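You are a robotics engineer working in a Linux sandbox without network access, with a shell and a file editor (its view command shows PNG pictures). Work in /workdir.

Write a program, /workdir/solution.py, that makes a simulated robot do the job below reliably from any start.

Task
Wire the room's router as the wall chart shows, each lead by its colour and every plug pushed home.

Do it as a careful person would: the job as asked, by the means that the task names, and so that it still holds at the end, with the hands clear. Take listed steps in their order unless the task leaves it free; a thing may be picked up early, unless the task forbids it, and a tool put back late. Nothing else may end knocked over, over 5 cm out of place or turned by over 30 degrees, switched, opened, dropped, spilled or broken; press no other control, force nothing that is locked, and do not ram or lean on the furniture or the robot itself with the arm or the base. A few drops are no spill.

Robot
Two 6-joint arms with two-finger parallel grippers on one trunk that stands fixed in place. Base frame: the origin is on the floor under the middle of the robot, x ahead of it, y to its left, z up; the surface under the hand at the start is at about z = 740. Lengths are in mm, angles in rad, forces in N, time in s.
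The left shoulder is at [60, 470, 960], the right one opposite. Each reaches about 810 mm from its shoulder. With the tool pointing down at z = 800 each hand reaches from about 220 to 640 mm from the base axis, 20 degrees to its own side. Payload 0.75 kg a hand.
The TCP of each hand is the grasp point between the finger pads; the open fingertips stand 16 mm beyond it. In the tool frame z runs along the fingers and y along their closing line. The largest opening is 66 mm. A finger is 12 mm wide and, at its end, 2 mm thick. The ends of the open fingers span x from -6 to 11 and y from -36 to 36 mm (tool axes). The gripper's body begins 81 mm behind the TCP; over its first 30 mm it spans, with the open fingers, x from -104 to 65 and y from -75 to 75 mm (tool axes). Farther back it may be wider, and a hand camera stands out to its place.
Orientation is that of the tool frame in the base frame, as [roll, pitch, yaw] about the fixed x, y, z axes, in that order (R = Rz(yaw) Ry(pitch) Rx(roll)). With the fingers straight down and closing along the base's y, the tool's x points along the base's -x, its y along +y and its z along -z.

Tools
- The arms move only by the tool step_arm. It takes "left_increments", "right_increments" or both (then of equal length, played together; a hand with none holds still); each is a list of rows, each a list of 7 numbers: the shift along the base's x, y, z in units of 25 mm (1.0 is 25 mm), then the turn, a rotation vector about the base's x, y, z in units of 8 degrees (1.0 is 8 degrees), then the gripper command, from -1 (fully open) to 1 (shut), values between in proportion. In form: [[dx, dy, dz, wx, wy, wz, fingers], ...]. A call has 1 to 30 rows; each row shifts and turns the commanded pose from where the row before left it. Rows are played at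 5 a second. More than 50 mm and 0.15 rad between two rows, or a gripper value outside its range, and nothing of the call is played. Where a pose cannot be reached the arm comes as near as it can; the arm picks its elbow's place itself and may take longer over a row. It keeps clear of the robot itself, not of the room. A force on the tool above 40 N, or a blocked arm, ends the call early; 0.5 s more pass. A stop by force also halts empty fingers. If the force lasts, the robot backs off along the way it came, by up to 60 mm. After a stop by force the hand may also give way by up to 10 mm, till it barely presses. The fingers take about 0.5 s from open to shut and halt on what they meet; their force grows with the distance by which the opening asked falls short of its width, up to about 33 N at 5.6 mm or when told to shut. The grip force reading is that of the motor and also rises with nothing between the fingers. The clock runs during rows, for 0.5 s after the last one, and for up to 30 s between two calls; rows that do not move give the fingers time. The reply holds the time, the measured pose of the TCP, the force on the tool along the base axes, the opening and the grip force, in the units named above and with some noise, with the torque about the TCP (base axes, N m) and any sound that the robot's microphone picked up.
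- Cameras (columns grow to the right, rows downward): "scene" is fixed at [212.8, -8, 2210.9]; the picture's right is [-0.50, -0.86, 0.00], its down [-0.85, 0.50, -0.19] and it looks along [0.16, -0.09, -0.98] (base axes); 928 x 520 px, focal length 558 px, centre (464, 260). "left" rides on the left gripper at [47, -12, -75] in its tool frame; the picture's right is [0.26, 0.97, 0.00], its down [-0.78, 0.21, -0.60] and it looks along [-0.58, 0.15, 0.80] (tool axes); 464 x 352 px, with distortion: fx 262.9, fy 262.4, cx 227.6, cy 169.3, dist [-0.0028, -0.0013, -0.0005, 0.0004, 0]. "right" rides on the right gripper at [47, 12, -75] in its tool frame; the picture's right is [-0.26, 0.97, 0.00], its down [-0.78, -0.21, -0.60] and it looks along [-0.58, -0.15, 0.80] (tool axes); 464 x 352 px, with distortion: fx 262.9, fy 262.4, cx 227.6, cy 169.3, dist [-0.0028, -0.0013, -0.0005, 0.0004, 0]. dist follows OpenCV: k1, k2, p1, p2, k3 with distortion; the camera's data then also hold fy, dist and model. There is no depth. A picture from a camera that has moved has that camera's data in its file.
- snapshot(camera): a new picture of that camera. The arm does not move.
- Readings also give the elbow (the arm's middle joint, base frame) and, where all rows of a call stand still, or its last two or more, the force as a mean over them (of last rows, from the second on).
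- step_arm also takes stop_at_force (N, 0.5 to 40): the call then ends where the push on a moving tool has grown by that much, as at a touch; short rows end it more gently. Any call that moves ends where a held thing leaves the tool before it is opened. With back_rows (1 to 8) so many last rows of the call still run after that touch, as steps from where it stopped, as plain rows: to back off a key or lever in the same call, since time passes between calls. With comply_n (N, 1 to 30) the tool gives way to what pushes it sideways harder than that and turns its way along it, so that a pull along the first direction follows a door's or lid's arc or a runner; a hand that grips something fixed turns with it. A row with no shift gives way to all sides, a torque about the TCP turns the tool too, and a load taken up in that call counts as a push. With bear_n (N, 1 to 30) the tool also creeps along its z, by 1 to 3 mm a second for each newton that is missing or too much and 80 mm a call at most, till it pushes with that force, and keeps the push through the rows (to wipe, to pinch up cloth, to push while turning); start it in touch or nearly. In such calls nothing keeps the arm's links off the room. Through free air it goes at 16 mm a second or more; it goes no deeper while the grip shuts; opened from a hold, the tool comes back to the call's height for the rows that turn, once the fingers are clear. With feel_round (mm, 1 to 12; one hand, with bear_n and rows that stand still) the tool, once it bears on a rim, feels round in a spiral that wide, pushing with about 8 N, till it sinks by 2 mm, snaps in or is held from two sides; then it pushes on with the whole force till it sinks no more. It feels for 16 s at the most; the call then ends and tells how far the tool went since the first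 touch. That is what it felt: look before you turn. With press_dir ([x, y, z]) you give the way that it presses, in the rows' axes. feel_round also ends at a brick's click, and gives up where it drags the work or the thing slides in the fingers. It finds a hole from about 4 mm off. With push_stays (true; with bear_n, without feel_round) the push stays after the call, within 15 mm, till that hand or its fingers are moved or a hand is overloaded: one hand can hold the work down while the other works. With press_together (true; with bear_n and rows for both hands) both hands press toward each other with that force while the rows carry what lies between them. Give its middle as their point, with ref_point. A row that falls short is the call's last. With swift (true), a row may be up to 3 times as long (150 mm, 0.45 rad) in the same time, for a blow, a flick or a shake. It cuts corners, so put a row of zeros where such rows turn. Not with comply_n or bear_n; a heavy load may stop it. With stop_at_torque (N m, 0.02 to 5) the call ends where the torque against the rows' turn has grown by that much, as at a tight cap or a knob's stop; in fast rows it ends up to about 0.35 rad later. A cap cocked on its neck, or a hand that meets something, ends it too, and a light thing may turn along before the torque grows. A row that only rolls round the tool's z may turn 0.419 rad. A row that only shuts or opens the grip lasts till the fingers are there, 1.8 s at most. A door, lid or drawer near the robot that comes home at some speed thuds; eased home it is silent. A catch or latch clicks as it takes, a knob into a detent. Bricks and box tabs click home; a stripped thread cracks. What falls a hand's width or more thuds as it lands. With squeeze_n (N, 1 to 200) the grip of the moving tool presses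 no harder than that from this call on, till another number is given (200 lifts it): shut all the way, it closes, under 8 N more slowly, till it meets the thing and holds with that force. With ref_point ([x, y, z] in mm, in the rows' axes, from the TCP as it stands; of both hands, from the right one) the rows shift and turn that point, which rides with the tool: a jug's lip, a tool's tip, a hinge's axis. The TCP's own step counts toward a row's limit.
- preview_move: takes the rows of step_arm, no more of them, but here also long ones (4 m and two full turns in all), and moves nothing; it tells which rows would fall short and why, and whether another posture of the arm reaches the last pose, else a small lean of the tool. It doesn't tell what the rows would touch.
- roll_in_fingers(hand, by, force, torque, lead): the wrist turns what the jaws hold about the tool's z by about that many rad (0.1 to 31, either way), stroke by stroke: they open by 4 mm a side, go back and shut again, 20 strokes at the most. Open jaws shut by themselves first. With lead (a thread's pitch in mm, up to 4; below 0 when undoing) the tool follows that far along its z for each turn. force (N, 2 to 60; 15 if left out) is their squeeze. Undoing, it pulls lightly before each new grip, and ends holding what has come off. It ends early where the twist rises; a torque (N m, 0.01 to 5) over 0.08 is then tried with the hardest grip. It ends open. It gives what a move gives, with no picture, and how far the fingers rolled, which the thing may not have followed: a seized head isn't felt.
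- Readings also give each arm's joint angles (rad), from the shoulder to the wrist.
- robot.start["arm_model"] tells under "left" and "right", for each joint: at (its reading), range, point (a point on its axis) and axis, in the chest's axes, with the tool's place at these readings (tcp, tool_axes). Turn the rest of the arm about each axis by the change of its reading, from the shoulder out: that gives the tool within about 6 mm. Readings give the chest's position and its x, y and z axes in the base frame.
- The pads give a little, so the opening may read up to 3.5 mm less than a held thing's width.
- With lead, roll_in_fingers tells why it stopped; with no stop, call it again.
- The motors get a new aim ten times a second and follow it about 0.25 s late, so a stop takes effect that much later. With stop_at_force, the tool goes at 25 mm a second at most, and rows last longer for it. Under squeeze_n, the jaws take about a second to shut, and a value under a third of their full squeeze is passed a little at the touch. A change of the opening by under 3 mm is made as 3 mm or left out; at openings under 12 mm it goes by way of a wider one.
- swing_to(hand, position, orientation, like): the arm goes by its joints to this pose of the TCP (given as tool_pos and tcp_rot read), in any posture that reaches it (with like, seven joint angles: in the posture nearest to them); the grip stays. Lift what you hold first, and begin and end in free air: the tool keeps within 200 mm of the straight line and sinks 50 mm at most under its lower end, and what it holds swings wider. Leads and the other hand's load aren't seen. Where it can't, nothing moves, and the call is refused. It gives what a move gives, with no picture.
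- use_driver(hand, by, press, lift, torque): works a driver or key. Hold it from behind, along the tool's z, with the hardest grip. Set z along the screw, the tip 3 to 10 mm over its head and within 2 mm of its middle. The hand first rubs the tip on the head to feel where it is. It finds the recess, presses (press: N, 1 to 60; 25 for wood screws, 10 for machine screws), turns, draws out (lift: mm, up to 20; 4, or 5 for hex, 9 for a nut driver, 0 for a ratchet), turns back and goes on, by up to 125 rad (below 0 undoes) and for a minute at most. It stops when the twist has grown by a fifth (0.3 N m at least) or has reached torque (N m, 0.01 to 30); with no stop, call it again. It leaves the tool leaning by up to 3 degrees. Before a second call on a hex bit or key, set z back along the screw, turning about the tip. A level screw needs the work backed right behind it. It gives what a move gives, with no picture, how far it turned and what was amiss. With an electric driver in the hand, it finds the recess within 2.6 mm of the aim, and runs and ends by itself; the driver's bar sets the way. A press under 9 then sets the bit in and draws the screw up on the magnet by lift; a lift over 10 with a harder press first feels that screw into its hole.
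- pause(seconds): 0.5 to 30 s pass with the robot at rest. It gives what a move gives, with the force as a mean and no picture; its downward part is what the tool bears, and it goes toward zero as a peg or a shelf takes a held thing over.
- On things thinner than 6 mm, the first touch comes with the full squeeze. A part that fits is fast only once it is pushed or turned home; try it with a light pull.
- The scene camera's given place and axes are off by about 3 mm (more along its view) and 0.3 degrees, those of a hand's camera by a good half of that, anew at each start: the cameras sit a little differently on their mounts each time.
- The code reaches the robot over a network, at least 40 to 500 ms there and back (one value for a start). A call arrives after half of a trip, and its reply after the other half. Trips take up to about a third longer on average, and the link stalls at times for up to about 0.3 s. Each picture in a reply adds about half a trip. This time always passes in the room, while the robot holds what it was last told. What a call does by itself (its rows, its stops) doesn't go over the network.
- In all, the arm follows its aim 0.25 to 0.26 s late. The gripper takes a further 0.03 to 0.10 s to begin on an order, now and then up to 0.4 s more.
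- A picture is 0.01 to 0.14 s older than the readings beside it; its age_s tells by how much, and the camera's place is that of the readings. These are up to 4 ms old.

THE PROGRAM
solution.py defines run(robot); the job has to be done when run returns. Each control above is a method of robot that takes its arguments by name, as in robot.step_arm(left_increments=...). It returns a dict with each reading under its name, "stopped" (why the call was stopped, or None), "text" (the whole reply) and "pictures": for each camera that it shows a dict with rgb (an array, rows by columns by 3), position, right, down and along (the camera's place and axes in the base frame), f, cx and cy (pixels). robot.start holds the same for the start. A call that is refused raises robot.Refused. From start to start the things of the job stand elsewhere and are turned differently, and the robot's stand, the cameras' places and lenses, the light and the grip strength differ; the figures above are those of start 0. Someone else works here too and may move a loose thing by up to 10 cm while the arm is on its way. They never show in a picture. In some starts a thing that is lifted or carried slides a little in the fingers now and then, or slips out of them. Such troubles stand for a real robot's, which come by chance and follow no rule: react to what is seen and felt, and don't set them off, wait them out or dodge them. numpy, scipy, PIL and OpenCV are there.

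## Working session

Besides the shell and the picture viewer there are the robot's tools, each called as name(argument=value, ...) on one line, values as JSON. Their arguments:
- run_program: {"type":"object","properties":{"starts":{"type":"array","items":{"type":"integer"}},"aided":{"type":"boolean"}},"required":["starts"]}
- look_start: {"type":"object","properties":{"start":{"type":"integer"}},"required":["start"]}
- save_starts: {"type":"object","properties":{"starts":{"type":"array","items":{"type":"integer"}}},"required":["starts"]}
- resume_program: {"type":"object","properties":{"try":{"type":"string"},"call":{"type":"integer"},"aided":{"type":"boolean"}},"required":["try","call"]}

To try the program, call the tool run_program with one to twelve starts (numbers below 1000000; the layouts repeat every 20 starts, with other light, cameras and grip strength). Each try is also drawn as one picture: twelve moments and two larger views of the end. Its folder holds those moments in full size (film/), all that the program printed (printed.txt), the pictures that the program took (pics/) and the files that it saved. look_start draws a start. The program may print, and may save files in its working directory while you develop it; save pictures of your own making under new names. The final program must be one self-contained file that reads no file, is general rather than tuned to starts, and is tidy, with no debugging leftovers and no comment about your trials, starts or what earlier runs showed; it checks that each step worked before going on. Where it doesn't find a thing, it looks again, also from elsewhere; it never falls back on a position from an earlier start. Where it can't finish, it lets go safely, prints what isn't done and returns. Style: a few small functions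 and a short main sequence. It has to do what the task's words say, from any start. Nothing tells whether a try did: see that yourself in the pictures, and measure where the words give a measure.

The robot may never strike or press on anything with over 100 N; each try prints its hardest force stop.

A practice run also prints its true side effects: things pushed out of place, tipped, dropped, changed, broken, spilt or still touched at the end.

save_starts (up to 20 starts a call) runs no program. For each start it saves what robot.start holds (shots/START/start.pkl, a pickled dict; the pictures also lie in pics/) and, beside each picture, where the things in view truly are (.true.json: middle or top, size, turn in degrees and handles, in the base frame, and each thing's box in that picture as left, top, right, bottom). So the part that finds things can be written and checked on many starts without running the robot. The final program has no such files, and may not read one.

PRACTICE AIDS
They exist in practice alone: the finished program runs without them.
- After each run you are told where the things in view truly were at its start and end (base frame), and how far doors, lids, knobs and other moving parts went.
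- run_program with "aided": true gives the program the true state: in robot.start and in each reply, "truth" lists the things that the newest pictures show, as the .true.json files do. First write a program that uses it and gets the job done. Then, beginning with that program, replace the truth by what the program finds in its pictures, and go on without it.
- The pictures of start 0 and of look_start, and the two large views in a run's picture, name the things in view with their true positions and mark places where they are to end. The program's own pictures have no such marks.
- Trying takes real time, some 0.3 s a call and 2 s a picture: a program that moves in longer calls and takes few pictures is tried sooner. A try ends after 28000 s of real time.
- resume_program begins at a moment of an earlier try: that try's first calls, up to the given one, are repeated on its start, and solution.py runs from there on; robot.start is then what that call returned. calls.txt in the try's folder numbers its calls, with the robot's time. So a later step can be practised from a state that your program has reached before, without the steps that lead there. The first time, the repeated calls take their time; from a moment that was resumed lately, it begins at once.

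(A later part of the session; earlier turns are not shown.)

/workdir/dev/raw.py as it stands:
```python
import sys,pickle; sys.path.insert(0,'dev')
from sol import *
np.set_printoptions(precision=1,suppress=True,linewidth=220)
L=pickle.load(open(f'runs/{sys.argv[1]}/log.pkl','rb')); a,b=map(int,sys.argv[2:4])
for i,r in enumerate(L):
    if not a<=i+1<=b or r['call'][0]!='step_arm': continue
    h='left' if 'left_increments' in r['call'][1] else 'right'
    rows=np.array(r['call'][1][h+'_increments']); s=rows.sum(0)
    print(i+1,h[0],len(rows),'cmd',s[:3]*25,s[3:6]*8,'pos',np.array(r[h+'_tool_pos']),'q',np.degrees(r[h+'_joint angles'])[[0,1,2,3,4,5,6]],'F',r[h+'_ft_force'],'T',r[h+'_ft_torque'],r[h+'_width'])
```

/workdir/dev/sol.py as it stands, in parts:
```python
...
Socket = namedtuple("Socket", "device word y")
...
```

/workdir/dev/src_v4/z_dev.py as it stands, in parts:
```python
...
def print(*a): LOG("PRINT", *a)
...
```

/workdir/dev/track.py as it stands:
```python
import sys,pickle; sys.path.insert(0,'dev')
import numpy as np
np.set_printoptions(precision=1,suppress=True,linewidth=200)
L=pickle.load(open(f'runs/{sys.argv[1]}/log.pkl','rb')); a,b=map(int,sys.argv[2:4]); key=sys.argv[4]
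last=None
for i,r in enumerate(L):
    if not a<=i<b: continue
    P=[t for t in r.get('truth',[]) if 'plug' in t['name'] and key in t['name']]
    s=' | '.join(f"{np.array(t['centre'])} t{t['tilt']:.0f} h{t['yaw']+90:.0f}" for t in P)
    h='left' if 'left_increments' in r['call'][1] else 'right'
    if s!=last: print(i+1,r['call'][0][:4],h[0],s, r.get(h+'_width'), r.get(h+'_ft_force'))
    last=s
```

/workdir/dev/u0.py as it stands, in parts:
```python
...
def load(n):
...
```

run_program(starts=[34,27,22,25,28,30,32,35,39,23], aided=true)

```text
start 34: the program ran to its end; ended at 1292 s after 662 calls; force stops 0; side effects: none; picture: runs/020_start34/film.png
truly, at the start (base frame, mm): blue lead middle [347.0, -228.0, 743.0]; blue plug middle [437.0, -123.0, 747.0], turned -67.0 degrees; blue plug middle [484.0, -234.0, 747.0], turned -67.0 degrees; black lead middle [273.0, 56.0, 743.0]; black plug middle [404.0, 88.0, 747.0], turned -102.0 degrees; black plug middle [379.0, -29.0, 747.0], turned -102.0 degrees; green lead middle [346.0, 73.0, 744.0]; green plug middle [431.0, 180.0, 747.0], turned -65.0 degrees; green plug middle [484.0, 72.0, 747.0], turned -64.0 degrees; yellow lead middle [298.0, -405.0, 743.0]; yellow plug middle [399.0, -312.0, 747.0], turned -73.0 degrees; yellow plug middle [434.0, -426.0, 747.0], turned -73.0 degrees
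truly, at the end (base frame, mm): blue lead middle [401.0, 148.0, 754.0]; blue plug middle [510.0, 280.0, 768.0], turned -90.0 degrees; blue plug middle [511.0, 19.0, 768.0], turned -90.0 degrees; black lead middle [392.0, 57.0, 752.0]; black plug middle [510.0, 150.0, 768.0], turned -90.0 degrees; black plug middle [509.0, -37.0, 768.0], turned -90.0 degrees; green lead middle [392.0, -186.0, 753.0]; green plug middle [510.0, -93.0, 768.0], turned -90.0 degrees; green plug middle [511.0, -280.0, 768.0], turned -90.0 degrees; yellow lead middle [405.0, -286.0, 752.0]; yellow plug middle [511.0, -149.0, 768.0], turned -90.0 degrees; yellow plug middle [511.0, -425.0, 768.0], turned -90.0 degrees
snaps 8 pokes 9 plans 15 prints 0 exc 0 calls 662

start 27: the program ran to its end; ended at 1379 s after 708 calls; force stops 0; side effects: none; picture: runs/020_start27/film.png
truly, at the start (base frame, mm): blue lead middle [295.0, -171.0, 743.0]; blue plug middle [407.0, -92.0, 747.0], turned -81.0 degrees; blue plug middle [426.0, -210.0, 747.0], turned -81.0 degrees; black lead middle [311.0, 43.0, 744.0]; black plug middle [418.0, 119.0, 747.0], turned -84.0 degrees; black plug middle [444.0, 1.0, 747.0], turned -83.0 degrees; green lead middle [266.0, 156.0, 743.0]; green plug middle [403.0, 167.0, 747.0], turned -112.0 degrees; green plug middle [356.0, 52.0, 747.0], turned -111.0 degrees; yellow lead middle [359.0, -446.0, 743.0]; yellow plug middle [454.0, -347.0, 747.0], turned -70.0 degrees; yellow plug middle [495.0, -459.0, 747.0], turned -70.0 degrees
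truly, at the end (base frame, mm): blue lead middle [402.0, 148.0, 754.0]; blue plug middle [511.0, 280.0, 768.0], turned -90.0 degrees; blue plug middle [511.0, 19.0, 768.0], turned -90.0 degrees; black lead middle [393.0, 57.0, 751.0]; black plug middle [510.0, 150.0, 768.0], turned -90.0 degrees; black plug middle [510.0, -37.0, 768.0], turned -89.0 degrees; green lead middle [392.0, -186.0, 753.0]; green plug middle [511.0, -93.0, 768.0], turned -90.0 degrees; green plug middle [511.0, -280.0, 768.0], turned -90.0 degrees; yellow lead middle [405.0, -287.0, 752.0]; yellow plug middle [511.0, -150.0, 768.0], turned -90.0 degrees; yellow plug middle [511.0, -425.0, 768.0], turned -90.0 degrees
snaps 8 pokes 8 plans 17 prints 0 exc 0 calls 708

start 22: the program ran to its end; ended at 1088 s after 655 calls; force stops 0; side effects: none; picture: runs/020_start22/film.png
truly, at the start (base frame, mm): blue lead middle [343.0, -210.0, 743.0]; blue plug middle [438.0, -111.0, 747.0], turned -70.0 degrees; blue plug middle [480.0, -223.0, 747.0], turned -70.0 degrees; black lead middle [367.0, 26.0, 743.0]; black plug middle [480.0, 100.0, 747.0], turned -86.0 degrees; black plug middle [495.0, -20.0, 747.0], turned -83.0 degrees; green lead middle [256.0, 135.0, 743.0]; green plug middle [376.0, 203.0, 747.0], turned -87.0 degrees; green plug middle [383.0, 80.0, 747.0], turned -89.0 degrees; yellow lead middle [367.0, -366.0, 743.0]; yellow plug middle [490.0, -306.0, 747.0], turned -90.0 degrees; yellow plug middle [490.0, -426.0, 747.0], turned -90.0 degrees
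truly, at the end (base frame, mm): blue lead middle [401.0, 149.0, 754.0]; blue plug middle [511.0, 280.0, 768.0], turned -90.0 degrees; blue plug middle [511.0, 19.0, 768.0], turned -90.0 degrees; black lead middle [393.0, 59.0, 751.0]; black plug middle [510.0, 150.0, 768.0], turned -90.0 degrees; black plug middle [510.0, -37.0, 768.0], turned -90.0 degrees; green lead middle [392.0, -188.0, 752.0]; green plug middle [512.0, -93.0, 768.0], turned -90.0 degrees; green plug middle [511.0, -280.0, 768.0], turned -91.0 degrees; yellow lead middle [405.0, -286.0, 751.0]; yellow plug middle [511.0, -149.0, 768.0], turned -90.0 degrees; yellow plug middle [511.0, -425.0, 768.0], turned -91.0 degrees
snaps 8 pokes 9 plans 14 prints 0 exc 0 calls 655

start 25: the program ran to its end; ended at 1246 s after 665 calls; force stops 0; side effects: none; picture: runs/020_start25/film.png
truly, at the start (base frame, mm): blue lead middle [326.0, -190.0, 743.0]; blue plug middle [442.0, -116.0, 747.0], turned -84.0 degrees; blue plug middle [456.0, -236.0, 747.0], turned -84.0 degrees; black lead middle [333.0, -26.0, 743.0]; black plug middle [394.0, 95.0, 747.0], turned -53.0 degrees; black plug middle [466.0, 0.0, 747.0], turned -53.0 degrees; green lead middle [284.0, 343.0, 743.0]; green plug middle [421.0, 335.0, 747.0], turned -119.0 degrees; green plug middle [363.0, 230.0, 747.0], turned -119.0 degrees; yellow lead middle [359.0, -334.0, 743.0]; yellow plug middle [495.0, -321.0, 747.0], turned -110.0 degrees; yellow plug middle [454.0, -433.0, 747.0], turned -110.0 degrees
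truly, at the end (base frame, mm): blue lead middle [402.0, 198.0, 755.0]; blue plug middle [511.0, 330.0, 768.0], turned -90.0 degrees; blue plug middle [511.0, 69.0, 768.0], turned -90.0 degrees; black lead middle [393.0, 108.0, 751.0]; black plug middle [510.0, 200.0, 768.0], turned -89.0 degrees; black plug middle [510.0, 13.0, 767.0], turned -90.0 degrees; green lead middle [392.0, -135.0, 752.0]; green plug middle [512.0, -43.0, 768.0], turned -90.0 degrees; green plug middle [511.0, -230.0, 767.0], turned -90.0 degrees; yellow lead middle [404.0, -236.0, 752.0]; yellow plug middle [511.0, -99.0, 768.0], turned -90.0 degrees; yellow plug middle [510.0, -374.0, 768.0], turned -92.0 degrees
snaps 8 pokes 8 plans 15 prints 0 exc 0 calls 665

start 28: the program ran to its end; ended at 1211 s after 626 calls; force stops 0; side effects: none; picture: runs/020_start28/film.png
truly, at the start (base frame, mm): blue lead middle [352.0, -252.0, 743.0]; blue plug middle [442.0, -148.0, 747.0], turned -67.0 degrees; blue plug middle [489.0, -259.0, 747.0], turned -67.0 degrees; black lead middle [254.0, -23.0, 743.0]; black plug middle [353.0, 68.0, 747.0], turned -74.0 degrees; black plug middle [387.0, -47.0, 747.0], turned -74.0 degrees; green lead middle [312.0, 206.0, 743.0]; green plug middle [385.0, 322.0, 747.0], turned -58.0 degrees; green plug middle [449.0, 221.0, 747.0], turned -58.0 degrees; yellow lead middle [264.0, -411.0, 743.0]; yellow plug middle [377.0, -334.0, 747.0], turned -81.0 degrees; yellow plug middle [395.0, -452.0, 747.0], turned -81.0 degrees
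truly, at the end (base frame, mm): blue lead middle [402.0, 149.0, 755.0]; blue plug middle [511.0, 280.0, 768.0], turned -90.0 degrees; blue plug middle [511.0, 19.0, 768.0], turned -90.0 degrees; black lead middle [393.0, 58.0, 752.0]; black plug middle [509.0, 150.0, 768.0], turned -90.0 degrees; black plug middle [510.0, -37.0, 768.0], turned -90.0 degrees; green lead middle [392.0, -184.0, 752.0]; green plug middle [511.0, -93.0, 768.0], turned -90.0 degrees; green plug middle [511.0, -280.0, 768.0], turned -90.0 degrees; yellow lead middle [405.0, -287.0, 752.0]; yellow plug middle [511.0, -149.0, 768.0], turned -90.0 degrees; yellow plug middle [511.0, -425.0, 768.0], turned -90.0 degrees
snaps 8 pokes 9 plans 14 prints 0 exc 0 calls 626

start 30: the program ran to its end; ended at 1199 s after 713 calls; force stops 0; side effects: none; picture: runs/020_start30/film.png
truly, at the start (base frame, mm): blue lead middle [332.0, -121.0, 743.0]; blue plug middle [469.0, -115.0, 747.0], turned -113.0 degrees; blue plug middle [422.0, -225.0, 747.0], turned -113.0 degrees; black lead middle [348.0, 141.0, 743.0]; black plug middle [476.0, 190.0, 747.0], turned -92.0 degrees; black plug middle [462.0, 72.0, 747.0], turned -95.0 degrees; green lead middle [334.0, 282.0, 743.0]; green plug middle [437.0, 370.0, 747.0], turned -73.0 degrees; green plug middle [470.0, 255.0, 747.0], turned -78.0 degrees; yellow lead middle [336.0, -346.0, 743.0]; yellow plug middle [455.0, -277.0, 747.0], turned -86.0 degrees; yellow plug middle [464.0, -397.0, 747.0], turned -86.0 degrees
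truly, at the end (base frame, mm): blue lead middle [402.0, 199.0, 754.0]; blue plug middle [512.0, 330.0, 768.0], turned -90.0 degrees; blue plug middle [511.0, 69.0, 768.0], turned -90.0 degrees; black lead middle [393.0, 108.0, 751.0]; black plug middle [510.0, 200.0, 768.0], turned -90.0 degrees; black plug middle [510.0, 13.0, 767.0], turned -90.0 degrees; green lead middle [392.0, -135.0, 753.0]; green plug middle [511.0, -43.0, 768.0], turned -90.0 degrees; green plug middle [511.0, -230.0, 768.0], turned -90.0 degrees; yellow lead middle [405.0, -236.0, 752.0]; yellow plug middle [511.0, -99.0, 768.0], turned -90.0 degrees; yellow plug middle [511.0, -375.0, 768.0], turned -91.0 degrees
snaps 8 pokes 13 plans 14 prints 0 exc 0 calls 713

start 32: the program ran to its end; ended at 1040 s after 582 calls; force stops 0; side effects: none; picture: runs/020_start32/film.png
truly, at the start (base frame, mm): blue lead middle [338.0, -89.0, 743.0]; blue plug middle [448.0, -7.0, 747.0], turned -80.0 degrees; blue plug middle [470.0, -125.0, 747.0], turned -80.0 degrees; black lead middle [277.0, 176.0, 743.0]; black plug middle [410.0, 150.0, 747.0], turned -127.0 degrees; black plug middle [338.0, 55.0, 747.0], turned -127.0 degrees; green lead middle [297.0, 380.0, 743.0]; green plug middle [430.0, 414.0, 747.0], turned -101.0 degrees; green plug middle [406.0, 297.0, 747.0], turned -101.0 degrees; yellow lead middle [306.0, -315.0, 743.0]; yellow plug middle [400.0, -215.0, 747.0], turned -69.0 degrees; yellow plug middle [443.0, -327.0, 747.0], turned -69.0 degrees
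truly, at the end (base frame, mm): blue lead middle [402.0, 248.0, 754.0]; blue plug middle [512.0, 380.0, 768.0], turned -90.0 degrees; blue plug middle [511.0, 119.0, 768.0], turned -90.0 degrees; black lead middle [393.0, 158.0, 751.0]; black plug middle [510.0, 250.0, 768.0], turned -90.0 degrees; black plug middle [510.0, 63.0, 768.0], turned -90.0 degrees; green lead middle [392.0, -85.0, 753.0]; green plug middle [511.0, 7.0, 768.0], turned -90.0 degrees; green plug middle [511.0, -180.0, 768.0], turned -90.0 degrees; yellow lead middle [405.0, -186.0, 751.0]; yellow plug middle [511.0, -49.0, 768.0], turned -90.0 degrees; yellow plug middle [511.0, -325.0, 768.0], turned -90.0 degrees
snaps 8 pokes 8 plans 12 prints 0 exc 0 calls 582

start 35: the program ran to its end; ended at 1171 s after 671 calls; force stops 0; side effects: none; picture: runs/020_start35/film.png
truly, at the start (base frame, mm): blue lead middle [341.0, -184.0, 743.0]; blue plug middle [472.0, -142.0, 747.0], turned -98.0 degrees; blue plug middle [455.0, -260.0, 747.0], turned -98.0 degrees; black lead middle [301.0, 38.0, 743.0]; black plug middle [415.0, 113.0, 747.0], turned -83.0 degrees; black plug middle [430.0, -6.0, 747.0], turned -83.0 degrees; green lead middle [265.0, 272.0, 743.0]; green plug middle [393.0, 320.0, 747.0], turned -95.0 degrees; green plug middle [383.0, 201.0, 747.0], turned -95.0 degrees; yellow lead middle [290.0, -448.0, 743.0]; yellow plug middle [389.0, -353.0, 747.0], turned -72.0 degrees; yellow plug middle [426.0, -468.0, 747.0], turned -72.0 degrees
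truly, at the end (base frame, mm): blue lead middle [402.0, 149.0, 753.0]; blue plug middle [511.0, 280.0, 768.0], turned -90.0 degrees; blue plug middle [511.0, 19.0, 768.0], turned -90.0 degrees; black lead middle [393.0, 57.0, 751.0]; black plug middle [510.0, 150.0, 768.0], turned -90.0 degrees; green lead middle [392.0, -185.0, 752.0]; green plug middle [511.0, -93.0, 768.0], turned -90.0 degrees; green plug middle [510.0, -280.0, 768.0], turned -91.0 degrees; yellow lead middle [405.0, -288.0, 752.0]; yellow plug middle [511.0, -150.0, 768.0], turned -89.0 degrees; yellow plug middle [511.0, -425.0, 768.0], turned -91.0 degrees
snaps 8 pokes 10 plans 14 prints 0 exc 0 calls 671

start 39: the program ran to its end; ended at 981 s after 596 calls; force stops 0; side effects: none; picture: runs/020_start39/film.png
truly, at the start (base frame, mm): blue lead middle [333.0, -289.0, 743.0]; blue plug middle [450.0, -218.0, 747.0], turned -85.0 degrees; blue plug middle [461.0, -337.0, 747.0], turned -85.0 degrees; black lead middle [344.0, -30.0, 743.0]; black plug middle [480.0, -18.0, 747.0], turned -111.0 degrees; black plug middle [436.0, -130.0, 747.0], turned -111.0 degrees; green lead middle [374.0, 284.0, 742.0]; green plug middle [509.0, 259.0, 747.0], turned -127.0 degrees; green plug middle [437.0, 162.0, 747.0], turned -127.0 degrees; yellow lead middle [333.0, -499.0, 743.0]; yellow plug middle [411.0, -386.0, 747.0], turned -60.0 degrees; yellow plug middle [470.0, -490.0, 747.0], turned -60.0 degrees
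truly, at the end (base frame, mm): blue lead middle [402.0, 49.0, 754.0]; blue plug middle [511.0, 180.0, 767.0], turned -90.0 degrees; blue plug middle [511.0, -81.0, 768.0], turned -90.0 degrees; black lead middle [393.0, -42.0, 752.0]; black plug middle [510.0, 50.0, 768.0], turned -90.0 degrees; black plug middle [510.0, -137.0, 768.0], turned -90.0 degrees; green lead middle [392.0, -285.0, 752.0]; green plug middle [512.0, -193.0, 768.0], turned -90.0 degrees; green plug middle [511.0, -380.0, 768.0], turned -90.0 degrees; yellow lead middle [404.0, -386.0, 752.0]; yellow plug middle [511.0, -249.0, 768.0], turned -90.0 degrees; yellow plug middle [511.0, -525.0, 768.0], turned -90.0 degrees
snaps 8 pokes 10 plans 12 prints 0 exc 0 calls 596

start 23: the program ran to its end; ended at 1168 s after 648 calls; force stops 0; side effects: none; picture: runs/020_start23/film.png
truly, at the start (base frame, mm): blue lead middle [297.0, -202.0, 743.0]; blue plug middle [429.0, -162.0, 747.0], turned -99.0 degrees; blue plug middle [410.0, -280.0, 747.0], turned -99.0 degrees; black lead middle [264.0, -23.0, 743.0]; black plug middle [378.0, 52.0, 747.0], turned -83.0 degrees; black plug middle [392.0, -67.0, 747.0], turned -83.0 degrees; green lead middle [355.0, 359.0, 743.0]; green plug middle [492.0, 354.0, 747.0], turned -118.0 degrees; green plug middle [436.0, 248.0, 747.0], turned -118.0 degrees; yellow lead middle [300.0, -422.0, 743.0]; yellow plug middle [403.0, -331.0, 747.0], turned -75.0 degrees; yellow plug middle [435.0, -447.0, 747.0], turned -75.0 degrees
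truly, at the end (base frame, mm): blue lead middle [401.0, 148.0, 754.0]; blue plug middle [511.0, 280.0, 768.0], turned -90.0 degrees; blue plug middle [511.0, 19.0, 768.0], turned -90.0 degrees; black lead middle [393.0, 57.0, 751.0]; black plug middle [510.0, 150.0, 768.0], turned -90.0 degrees; black plug middle [510.0, -37.0, 768.0], turned -90.0 degrees; green lead middle [392.0, -189.0, 752.0]; green plug middle [511.0, -93.0, 768.0], turned -90.0 degrees; green plug middle [511.0, -280.0, 768.0], turned -90.0 degrees; yellow lead middle [404.0, -286.0, 752.0]; yellow plug middle [511.0, -149.0, 768.0], turned -90.0 degrees; yellow plug middle [511.0, -425.0, 768.0], turned -91.0 degrees
snaps 8 pokes 9 plans 15 prints 0 exc 0 calls 648
```

```bash
cd /workdir; cp -r src dev/src_v5; python dev/track.py 020_start35 600 700 black | tail -4; python dev/s1.py 020; for d in runs/020_start*; do echo $d; grep -e 'pushed' -e '  ->  Socket' $d/log.txt | awk '/Socket/{s=$0; next} !/snap/{print "   " substr(s,index(s,"device="),40), $0}' | cut -c1-150; done
```

```text
662 step l [510. 150. 768.] t90 h1 | [510. -37. 768.] t91 h0 12.6 [-14.0, 7.5, 4.6]
663 step l [510. 150. 768.] t90 h0 | [510. -37. 768.] t91 h0 12.6 [-12.7, 7.2, 5.6]
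664 step l [510. 150. 768.] t90 h1 | [510. -37. 768.] t91 h0 12.6 [-5.8, 4.5, 1.4]
665 step l [510. 150. 768.] t90 h0 | [510. -37. 768.] t91 h0 28.6 [-2.5, 1.3, 0.0]
power supply DC (dx,h open,h shut,pitch before,after)
   -4,12,6,0,1 -4,15,21,1,1 -4,17,14,-1,0 -1,25,23,0,0 -3,11,15,1,-1 -1,0,0,-1,0 -3,6,15,0,0 -6,5,9,-1,0 -1,4,4,1,0 1,5,11,0,1
router DC (dx,h open,h shut,pitch before,after)
   -4,-18,-13,-1,0 -2,-19,-12,0,0 1,-18,-10,0,0 0,-19,-13,0,1 -6,-19,-12,0,0 -1,-19,-12,0,0 2,-17,-13,-1,0 -3,-18,-11,0,0 0,-20,-13,0,0 -2,-18,-12,0,-1
router NET (dx,h open,h shut,pitch before,after)
   -2,13,1,-3,-1 -4,2,0,-2,-1 -4,10,-3,-1,2 0,13,-2,-3,-1 -4,4,0,-2,-1 -3,13,-1,-4,-1 2,13,-1,3,-1 -7,14,-2,0,0 -1,13,-1,-3,-1 -5,2,-1,0,1 -1,11,2,1,-1
router TV (dx,h open,h shut,pitch before,after)
   -1,32,31,-1,0 -2,32,31,1,0 -1,42,30,0,2 -2,33,32,0,-1 1,44,29,0,0 0,30,30,1,0 1,29,30,0,0 -3,27,29,1,0 1,44,31,0,2 0,26,26,1,1
TV receiver TV (dx,h open,h shut,pitch before,after)
   0,-44,-31,0,0 -4,-44,-31,0,-1 -1,-1,-2,1,1 -2,-43,-30,1,1 0,10,0,-1,1 -1,-43,-32,0,0 -1,-44,-28,0,-1 -2,-40,-29,1,0 0,14,1,0,1 -1,-43,-29,4,0
access point AP (dx,h open,h shut,pitch before,after)
   -2,-21,-27,0,0 -3,-18,-19,1,0 -3,-15,-11,5,0 -1,-16,-12,-1,0 -2,-15,-12,-1,0 0,-17,-13,4,1 -3,-17,-12,-2,0 -1,-16,-11,-1,0 -4,-17,-12,18,0 1,-17,-11,-2,0
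router AP (dx,h open,h shut,pitch before,after)
   4,19,10,-1,0 4,18,11,0,0 1,3,11,-2,0 0,5,9,-1,1 -2,5,12,-2,0 0,5,11,-2,1 -2,-10,-2,-1,0 -1,5,10,-2,1 -2,5,10,-2,0 5,-7,0,0,-1
data outlet NET (dx,h open,h shut,pitch before,after)
   -2,39,29,1,-1 -1,41,30,0,-1 0,39,32,0,-1 -3,38,32,0,0 -1,39,32,0,1 -1,38,29,0,-1 -2,39,32,0,1 -1,39,31,-1,0 -4,40,29,0,-1 -4,39,31,1,1
runs/020_start22
   device='router', word='TV', y=-84) [-65. [374 624] pushed 14 [ 0.2  2.9 -1.7] [-2.4  2.   2.5] []
   device='data outlet', word='NET', y=345) [647 1069] pushed 27 [27.2 -0.8 -0.5] [-9.9  4.5  9.9] []
runs/020_start23
   device='router', word='TV', y=-84) [-65. [332 603] pushed 14 [-0.2  2.2 -1.9] [-6.2  0.4  2. ] []
runs/020_start25
   device='router', word='DC', y=28) [-55.  [190 374] pushed 27 [26.  -0.7 -1. ] [ 2.7 -4.9  3.8] []
   device='data outlet', word='NET', y=345) [644 1200] pushed 27 [26.7 -0.2 -0.6] [-8.4  1.2  6.7] []
   device='data outlet', word='NET', y=345) [659 1234] pushed 27 [25.1 -0.8 -0.5] [ 3.7 -6.3  3.4] []
runs/020_start27
runs/020_start28
   device='router', word='AP', y=-28) [-65. [502 977] pushed 14 [ 0.6  1.7 -1.8] [-7.2 -4.1 -0.2] []
runs/020_start30
   device='router', word='DC', y=28) [-65.  [166 286] pushed 27 [25.3 -0.6 -0.4] [ 5.6 -7.6  3.4] []
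   device='router', word='NET', y=84) [-65. [285 495] pushed 27 [ 9.5 -0.9 -1.3] [-0.1 -0.4  4. ] []
   device='router', word='NET', y=84) [-65. [301 525] pushed 27 [ 7.1 -0.5 -0.3] [ 2.5 -3.5  4.2] []
   device='router', word='NET', y=84) [-65. [314 542] pushed 14 [ 7.2  0.3 -2.5] [-0.2 -3.  -1. ] []
   device='router', word='AP', y=-28) [-65. [560 949] pushed 27 [10.4 -0.1 -0.8] [3.7 5.6 4.6] []
   device='router', word='AP', y=-28) [-65. [573 966] pushed 14 [ 1.4  0.5 -0.2] [-9.5 -6.2  4. ] []
   device='data outlet', word='NET', y=345) [707 1188] pushed 27 [25.3 -0.9 -0.1] [ 5.3 -6.5  3.1] []
runs/020_start32
   device='power supply', word='DC', y=215) [132 250] pushed 27 [28.9 -0.7  0.1] [-7.3 -0.2  5.5] []
runs/020_start34
   device='power supply', word='DC', y=215) [178 360] pushed 27 [29.9 -0.9 -0. ] [-5.7  0.   5.6] []
   device='router', word='NET', y=84) [-65. [317 632] pushed 14 [ 0.4 -3.2 -2. ] [-10.6   7.1   0.5] []
runs/020_start35
   device='power supply', word='DC', y=215) [134 247] pushed 27 [27.1 -0.8  0.1] [-8.7  4.1  5.9] []
   device='TV receiver', word='TV', y=-360) [342 603] pushed 14 [ 1.  1. -2.] [-10.4   0.3   4.6] []
   device='TV receiver', word='TV', y=-360) [358 628] pushed 27 [ 9.5 -0.4  0. ] [-8.2 -0.7 11.7] []
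   device='data outlet', word='NET', y=345) [663 1152] pushed 27 [29.  -0.7 -0.6] [-12.7   7.2   5.6] []
runs/020_start39
   device='router', word='NET', y=84) [-65. [231 388] pushed 14 [ 1.4  1.5 -1.7] [-7.8 -3.5  1.8] []
   device='access point', word='AP', y=-215 [507 831] pushed 14 [ 0.7  1.4 -2.2] [-10.1  -0.3   4.1] []
```

```bash
cd /workdir; for d in runs/018_start* runs/019_start* runs/020_start*; do awk -v d=$d '/\] seat /{s=$0; n=NR; next} /PLAN|WALK/{s=""} /\] took/{ if (s!="") print substr(d,6), s; s=""}' $d/log.txt; done | cut -c1-130; echo; grep -h '\] seat power' runs/020_start*/log.txt | cut -c1-110 | head -22
```

```text
018_start37 [236 474] seat router DC 20 [1.7 2.  0. ] 0.48 [ 1.1 -1.1  0. ] -6 0.53
018_start37 [804 1507] seat router DC 20 [2.6 2.1 0. ] 0.44 [ 1.8 -3.   0. ] -6 0.51
019_start21 [173 323] seat power supply DC 15 [ 0.3 -0.9  0. ] 0.41 [ 0.6 -1.7  0. ] -3 0.52
019_start26 [169 305] seat power supply DC 15 [ 0.7 -0.5  0. ] 0.42 [ 0.9 -1.7  0. ] -3 0.49
019_start29 [164 281] seat power supply DC 15 [0.3 0.1 0. ] 0.46 [1.1 1.3 0. ] 3 0.54
019_start31 [582 951] seat router DC 15 [4. 0. 0.] 0.0 [ 4.5 -0.9  0. ] -3 0.5
019_start34 [172 339] seat power supply DC 15 [ 0.6 -0.4  0. ] 0.46 [ 0.5 -1.5  0. ] -3 0.53
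019_start34 [796 1531] seat data outlet NET 15 [-0.8 -0.8  0. ] 0.8 [-1.1 -0.4  0. ] 3 0.86
019_start34 [811 1567] seat router NET 20 [-1.7 -1.9  0. ] 0.84 [-1.7 -1.4  0. ] 3 0.89
019_start34 [830 1615] seat router AP 15 [-0.6  1.1  0. ] 0.79 [-0.7  0.6  0. ] -3 0.85
020_start22 [638 1045] seat power supply DC 15 [-0.2 -0.6  0. ] 0.42 [0.2 1.  0. ] 3 0.5
020_start25 [181 349] seat router DC 20 [ 1.3 -0.1  0. ] 0.46 [4.4 4.4 0. ] 9 0.51
020_start25 [635 1175] seat power supply DC 15 [-0.2 -1.3  0. ] 0.36 [-0.  -2.1  0. ] -3 0.44
020_start25 [650 1210] seat router DC 20 [-0.   0.4  0. ] 0.43 [ 1.4 -2.7  0. ] -6 0.51
020_start30 [156 262] seat router DC 20 [0.5 0.1 0. ] 0.45 [ 0.9 -1.4  0. ] -3 0.53
020_start30 [698 1165] seat router DC 20 [ 0.5 -0.7  0. ] 0.47 [ 1.1 -1.8  0. ] -3 0.58
020_start32 [123 227] seat power supply DC 15 [-0.2 -1.1  0. ] 0.34 [0.6 1.3 0. ] 3 0.51
020_start34 [169 332] seat power supply DC 15 [ 0.6 -1.   0. ] 0.45 [ 0.3 -1.8  0. ] -3 0.52
020_start35 [125 222] seat power supply DC 15 [ 1.  -1.1  0. ] 0.44 [ 1.4 -2.1  0. ] -3 0.51
020_start35 [654 1128] seat power supply DC 15 [ 0.6 -0.9  0. ] 0.44 [ 0.6 -2.   0. ] -3 0.49

[195 329] seat power supply DC 15 [-0.   0.3  0. ] 0.53 [0.2 1.4 0. ] 3 0.55
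[638 1045] seat power supply DC 15 [-0.2 -0.6  0. ] 0.42 [0.2 1.  0. ] 3 0.5
[121 227] seat power supply DC 15 [ 0.6 -0.3  0. ] 0.52 [ 0.5 -1.2  0. ] -3 0.53
[644 1155] seat power supply DC 15 [ 0.6 -0.8  0. ] 0.51 [ 0.3 -1.9  0. ] -3 0.52
[141 271] seat power supply DC 15 [ 0.5 -0.8  0. ] 0.47 [ 0.5 -0.8  0. ] 0 0.47
[635 1175] seat power supply DC 15 [-0.2 -1.3  0. ] 0.36 [-0.  -2.1  0. ] -3 0.44
[241 480] seat power supply DC 15 [ 0.9 -0.7  0. ] 0.5 [0.9 0.7 0. ] 3 0.53
[704 1365] seat power supply DC 15 [ 0.7 -1.   0. ] 0.5 [ 0.8 -1.   0. ] 0 0.5
[124 253] seat power supply DC 15 [1.5 0.4 0. ] 0.49 [ 1.5 -0.9  0. ] -3 0.5
[622 1197] seat power supply DC 15 [ 0.8 -0.8  0. ] 0.4 [1.9 1.  0. ] 3 0.45
[118 201] seat power supply DC 15 [ 0.3 -0.8  0. ] 0.47 [ 0.4 -2.   0. ] -3 0.49
[696 1162] seat power supply DC 15 [ 0.5 -0.9  0. ] 0.51 [ 0.5 -0.8  0. ] 0 0.51
[123 227] seat power supply DC 15 [-0.2 -1.1  0. ] 0.34 [0.6 1.3 0. ] 3 0.51
[579 1032] seat power supply DC 15 [ 0.8 -1.   0. ] 0.45 [ 1.2 -1.9  0. ] -3 0.48
[169 332] seat power supply DC 15 [ 0.6 -1.   0. ] 0.45 [ 0.3 -1.8  0. ] -3 0.52
[658 1279] seat power supply DC 15 [ 0.3 -1.4  0. ] 0.46 [ 0.4 -2.3  0. ] -3 0.49
[125 222] seat power supply DC 15 [ 1.  -1.1  0. ] 0.44 [ 1.4 -2.1  0. ] -3 0.51
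[654 1128] seat power supply DC 15 [ 0.6 -0.9  0. ] 0.44 [ 0.6 -2.   0. ] -3 0.49
[125 216] seat power supply DC 15 [ 0.3 -0.3  0. ] 0.54 [0.5 0.9 0. ] 3 0.55
[592 970] seat power supply DC 15 [ 1.1 -0.9  0. ] 0.59 [ 1.1 -0.9  0. ] 0 0.58
```

```bash
cd /workdir; f(){ echo "== $1"; python - "$@" <<'P'
import sys,re
run,a,b=sys.argv[1],int(sys.argv[2]),int(sys.argv[3])
for l in open(f'runs/{run}/log.txt'):
    m=re.match(r'\[(\d+) ',l)
    if m and a<=int(m[1])<=b and not any(k in l for k in('seen','glide','down','pushed')): print(l.rstrip()[:110])
P
python dev/track.py $1 $2 $3 $4 | grep -E "^($5) "; }; f 020_start30 270 335 blue '28[0-6]|29[6-9]|30[0-2]|31[2-5]|32[89]|33[0-5]'; python dev/raw.py 020_start30 281 286 | cut -c1-170
```

```text
== 020_start30
[273 470] held [-4.2  0.1  0. ] 0.72
[276 473] label [ 0.   0.2 -0. ]
[281 479] poke (0, -0.3) [ 2.1 -0.6 -1.5]
[282 483]    push 14 [ 6.8 -0.7 -1.3] [-1.6 -2.2  3.2]
[283 487]    push 21 [ 8.3 -0.5 -1.1] [-7.8  4.1  2.6]
[284 492]    push 24 [ 9.3 -0.7 -1.3] [-10.   5.   6.]
[285 495] TEXT ['stopped in row 11 (left hand): the arm was blocked; the commanded pose is now the measured on
[285 495]    push 27 [ 9.5 -0.9 -1.3] [-0.1 -0.4  4. ]
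[289 500] held [-0.5  0.4  0. ] 0.87
[292 503] label [0.  0.3 0.1]
[297 509] poke (0, -1.9) [ 1.7 -0.9 -0.4]
[298 512]    push 14 [ 6.4  0.  -0.1] [-2.4 -0.8  1.3]
[299 517]    push 21 [ 6.4 -0.3 -0.2] [-6.4  1.1  6.2]
[300 522]    push 24 [ 6.8 -0.4 -0.1] [-6.7  1.7  6.9]
[301 525] TEXT ['stopped in row 10 (left hand): the arm was blocked; the commanded pose is now the measured on
[301 525]    push 27 [ 7.1 -0.5 -0.3] [ 2.5 -3.5  4.2]
[305 529] held [ 0.6 -0.1  0. ] 0.85
[308 532] label [ 0.   0.2 -0. ]
[313 538] poke (0, 1.3) [ 2.5 -0.4 -1.5]
[314 542]    push 14 [ 7.2  0.3 -2.5] [-0.2 -3.  -1. ]
[325 559] held [-2.7  1.   0. ] 0.77
[328 562] label [0.  0.3 0.1]
[333 568] poke (0, -0.3) [ 1.8 -0.1 -1.7]
[334 572]    push 14 [ 7.2  0.7 -0.4] [-3.3  1.9 -1.2]
[335 577] TEXT ['heard: snap']
[335 577]    push 21 [13.3  0.6 -0.3] [-3.4  2.5 -0.8]
280 step l [437. 162. 747.] t90 h7 | [495.  69. 768.] t95 h2 14.9 [-5.5, 5.6, 1.3]
281 step l [437. 162. 747.] t90 h7 | [500.  69. 766.] t94 h1 14.9 [-5.5, 6.4, 0.6]
282 step l [437. 162. 747.] t90 h7 | [505.  69. 766.] t94 h1 14.9 [-1.6, -2.2, 3.2]
283 step l [437. 162. 747.] t90 h7 | [506.  68. 767.] t94 h1 14.7 [-7.8, 4.1, 2.6]
284 step l [437. 162. 747.] t90 h6 | [507.  68. 767.] t94 h1 14.7 [-10.0, 5.0, 6.0]
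286 step l [437. 162. 747.] t90 h6 | [507.  68. 767.] t93 h1 14.7 [0.2, -0.5, 3.2]
296 step l [437. 162. 747.] t90 h7 | [496.  69. 766.] t96 h0 14.7 [-5.2, 6.2, 1.5]
297 step l [437. 162. 747.] t90 h7 | [500.  68. 766.] t95 h0 14.7 [-7.4, 6.7, 2.1]
298 step l [437. 163. 747.] t90 h6 | [505.  69. 766.] t96 h0 14.7 [-2.4, -0.8, 1.3]
299 step l [437. 163. 747.] t90 h6 | [505.  69. 766.] t95 h0 14.7 [-6.4, 1.1, 6.2]
301 step l [437. 163. 747.] t90 h6 | [506.  69. 766.] t95 h0 14.7 [2.5, -3.5, 4.2]
312 step l [437. 162. 747.] t90 h7 | [496.  68. 769.] t95 h0 14.7 [-5.3, 5.8, 1.4]
313 step l [437. 163. 747.] t90 h6 | [500.  69. 768.] t95 h-1 14.7 [-6.5, 6.5, 2.1]
314 step l [437. 163. 747.] t90 h6 | [505.  69. 767.] t93 h0 14.7 [-0.2, -3.0, -1.0]
329 step l [437. 162. 747.] t90 h7 | [482.  68. 767.] t89 h-1 14.9 [-4.6, 5.6, 1.0]
330 step l [437. 163. 747.] t90 h6 | [488.  68. 768.] t89 h-1 14.9 [-6.1, 5.7, 0.9]
331 step l [437. 163. 747.] t90 h6 | [492.  69. 768.] t89 h-1 14.9 [-4.7, 5.6, 1.3]
332 step l [437. 163. 747.] t90 h6 | [495.  68. 768.] t89 h-1 14.9 [-4.9, 6.9, 0.9]
333 step l [437. 163. 747.] t90 h5 | [500.  68. 767.] t89 h-1 14.9 [-8.3, 8.4, 2.6]
334 step l [437. 163. 747.] t90 h5 | [505.  69. 768.] t91 h-1 14.9 [-3.3, 1.9, -1.2]
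335 step l [437. 163. 747.] t90 h4 | [511.  69. 768.] t91 h0 14.9 [-3.4, 2.5, -0.8]
281 l 3 cmd [ 6.2  0.2 -0. ] [ 0.1  0.  -0.1] pos [496.5  61.  782.1] q [ 48.6  52.4   0.   63.2 -21.4  51.1  60.5] F [-5.5, 6.4, 0.6] T [-0.08, -0.06, -0.03] 14.9
282 l 16 cmd [11.   7.1  1.2] [-0.2 -0.6  1.1] pos [501.1  60.9 782.1] q [ 48.3  52.8   0.   62.4 -21.6  51.   60.3] F [-1.6, -2.2, 3.2] T [0.11, 0.17, 0.05] 14.9
283 l 20 cmd [4.8 0.2 0. ] [ 0. -0.  0.] pos [502.7  61.  782.4] q [ 48.2  53.3   0.   61.3 -21.3  51.8  59.8] F [-7.8, 4.1, 2.6] T [0.08, 0.07, 0.01] 14.7
284 l 22 cmd [1.5 0.1 0. ] [ 0. -0.  0.] pos [503.8  60.7 782.3] q [ 48.1  53.6   0.   60.6 -21.1  52.4  60. ] F [-10.0, 5.0, 6.0] T [-0.01, -0.02, 0.04] 14.7
285 l 25 cmd [1.1 0.  0. ] [ 0. -0.  0.] pos [504.   60.7 782.4] q [ 48.1  53.7   0.   60.5 -21.   52.5  59.6] F [-0.1, -0.4, 4.0] T [0.0, -0.04, 0.0] 14.7
286 l 2 cmd [0. 0. 0.] [0. 0. 0.] pos [504.   60.7 782.4] q [ 48.1  53.7   0.   60.5 -21.   52.5  59.6] F [0.2, -0.5, 3.2] T [0.03, 0.05, 0.02] 14.7
```

```bash
cd /workdir; cat > dev/s2.py <<'P'
# jumps of leads while both hands are open; slides in the grip
import sys,pickle,glob,numpy as np
np.set_printoptions(precision=0,suppress=True,linewidth=200)
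for d in sum([sorted(glob.glob(f'runs/{r}_start*')) for r in sys.argv[1:]],[]):
    L=pickle.load(open(d+'/log.pkl','rb')); last={}; w={'left':66,'right':66}; out=[]; openfor=0
    for i,r in enumerate(L):
        for h in w: w[h]=r.get(h+'_width') or w[h]
        openfor=openfor+1 if min(w.values())>60 else 0
        for t in r.get('truth',[]):
            if 'lead' not in t['name']: continue
            c=np.array(t['centre']); 
            if t['name'] in last and last[t['name']][1]>=i-openfor+1 and openfor>1 and np.linalg.norm(c-last[t['name']][0])>12: out.append((i+1,t['name'],c-last[t['name']][0]))
            last[t['name']]=c,i
        if r.get('stopped') and 'left the tool' in r['stopped']: out.append((i+1,'slip'))
    if out: print(d,out)
P
python dev/s2.py 015 018 019 020
```

```text
runs/019_start21 [(415, 'slip')]
```

```bash
cd /workdir; cat > dev/s3.py <<'P'
# pokes: outcome against the true offset of the nose just before the mouth
import sys,pickle,glob,re,numpy as np
np.set_printoptions(precision=1,suppress=True,linewidth=200)
Y0=[-165,35,-65,-65,35,-15,35,-65,-65,-65,-15,35,35,-65,-65,-65,-165,-15,-65,-165]
rows=[]
for d in sum([sorted(glob.glob(f'runs/{r}_start*')) for r in sys.argv[1:]],[]):
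    L=pickle.load(open(d+'/log.pkl','rb')); T=open(d+'/log.txt').read().split('\n'); y0=Y0[int(d.split('start')[1])%20]
    for k,l in enumerate(T):
        m=re.match(r'\[(\d+) \d+\] (.*)',l)
        if not m: continue
        if m[2].startswith('PLAN'): col=m[2].split()[1]
        s=re.search(r"->  Socket.*y=(-?\d+)",m[2])
        if s: sy=int(s[1])+y0
        if m[2].startswith('poke'):
            off=re.match(r'poke \((.*?)\)',m[2])[1]; i=int(m[1])-2
            res=next((x for x in T[k:k+12] if 'pushed' in x),'')
            c=[t for t in L[i].get('truth',[]) if t['name']==col+' plug']
            if not c or not res: continue
            t=min(c,key=lambda t:abs(t['centre'][1]-sy)+abs(t['centre'][0]-495)); h=np.radians(t['yaw']+90); p=np.radians(t['tilt']-90); n=25 if col=='black' else 28
            if col=='black' and abs(h)>1: continue
            dep=float(re.search(r'\[\s*(-?[\d.]+)',res.split('pushed')[1])[1])
            rows.append((col=='black',off,t['centre'][1]+n*np.sin(h)-sy,t['centre'][2]-768,np.degrees(p),np.degrees(h),'ok' if 'snap' in res else 'jam' if dep>4 else 'miss',t['centre'][0]))
for off in sorted({r[1] for r in rows}):
    R=[r for r in rows if r[1]==off]; print(off,{k:sum(r[6]==k for r in R) for k in('ok','jam','miss')})
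for k in('ok','jam','miss'):
    A=np.array([r[2:6] for r in rows if r[6]==k and r[1]=='0, -0.3']); print(k,len(A),'dy,dz(body),pitch,head',A.mean(0),A.std(0))
    if k!='ok': print(A.T)
P
python dev/s3.py 018 019 020
```

```text
-1.5, -0.3 {'ok': 1, 'jam': 0, 'miss': 0}
0, -0.3 {'ok': 159, 'jam': 5, 'miss': 17}
0, -1.9 {'ok': 13, 'jam': 2, 'miss': 7}
0, 1.3 {'ok': 4, 'jam': 1, 'miss': 4}
1.5, -0.3 {'ok': 0, 'jam': 0, 'miss': 1}
ok 159 dy,dz(body),pitch,head [ 0.  -0.   0.2 -0.1] [0.9 0.8 1.3 1. ]
jam 5 dy,dz(body),pitch,head [0.7 0.6 0.2 1. ] [0.7 1.4 2.8 0.6]
[[ 0.5  1.  -0.5  1.   1.5]
 [-1.   3.   1.   0.   0. ]
 [ 0.  -2.  -3.   5.   1. ]
 [ 1.   0.   1.   2.   1. ]]
miss 17 dy,dz(body),pitch,head [ 1.3  0.1 -0.2  0.8] [1.9 0.4 0.9 1.4]
[[ 0.5  1.  -2.5  1.  -1.5  2.5  3.   1.5  1.5  6.   2.5  0.5  1.5 -1.5  1.5  2.   2. ]
 [ 0.   0.   0.   0.   1.   0.  -1.   0.   0.   0.   0.   0.   0.   0.   0.   1.   0. ]
 [-1.  -1.   0.   1.   0.  -1.   0.  -1.   1.  -1.  -1.   0.   0.  -1.   2.  -1.   0. ]
 [-1.   0.  -1.   0.  -1.   3.   2.   1.   1.   4.   1.   1.   1.  -1.   1.   2.   0. ]]
```

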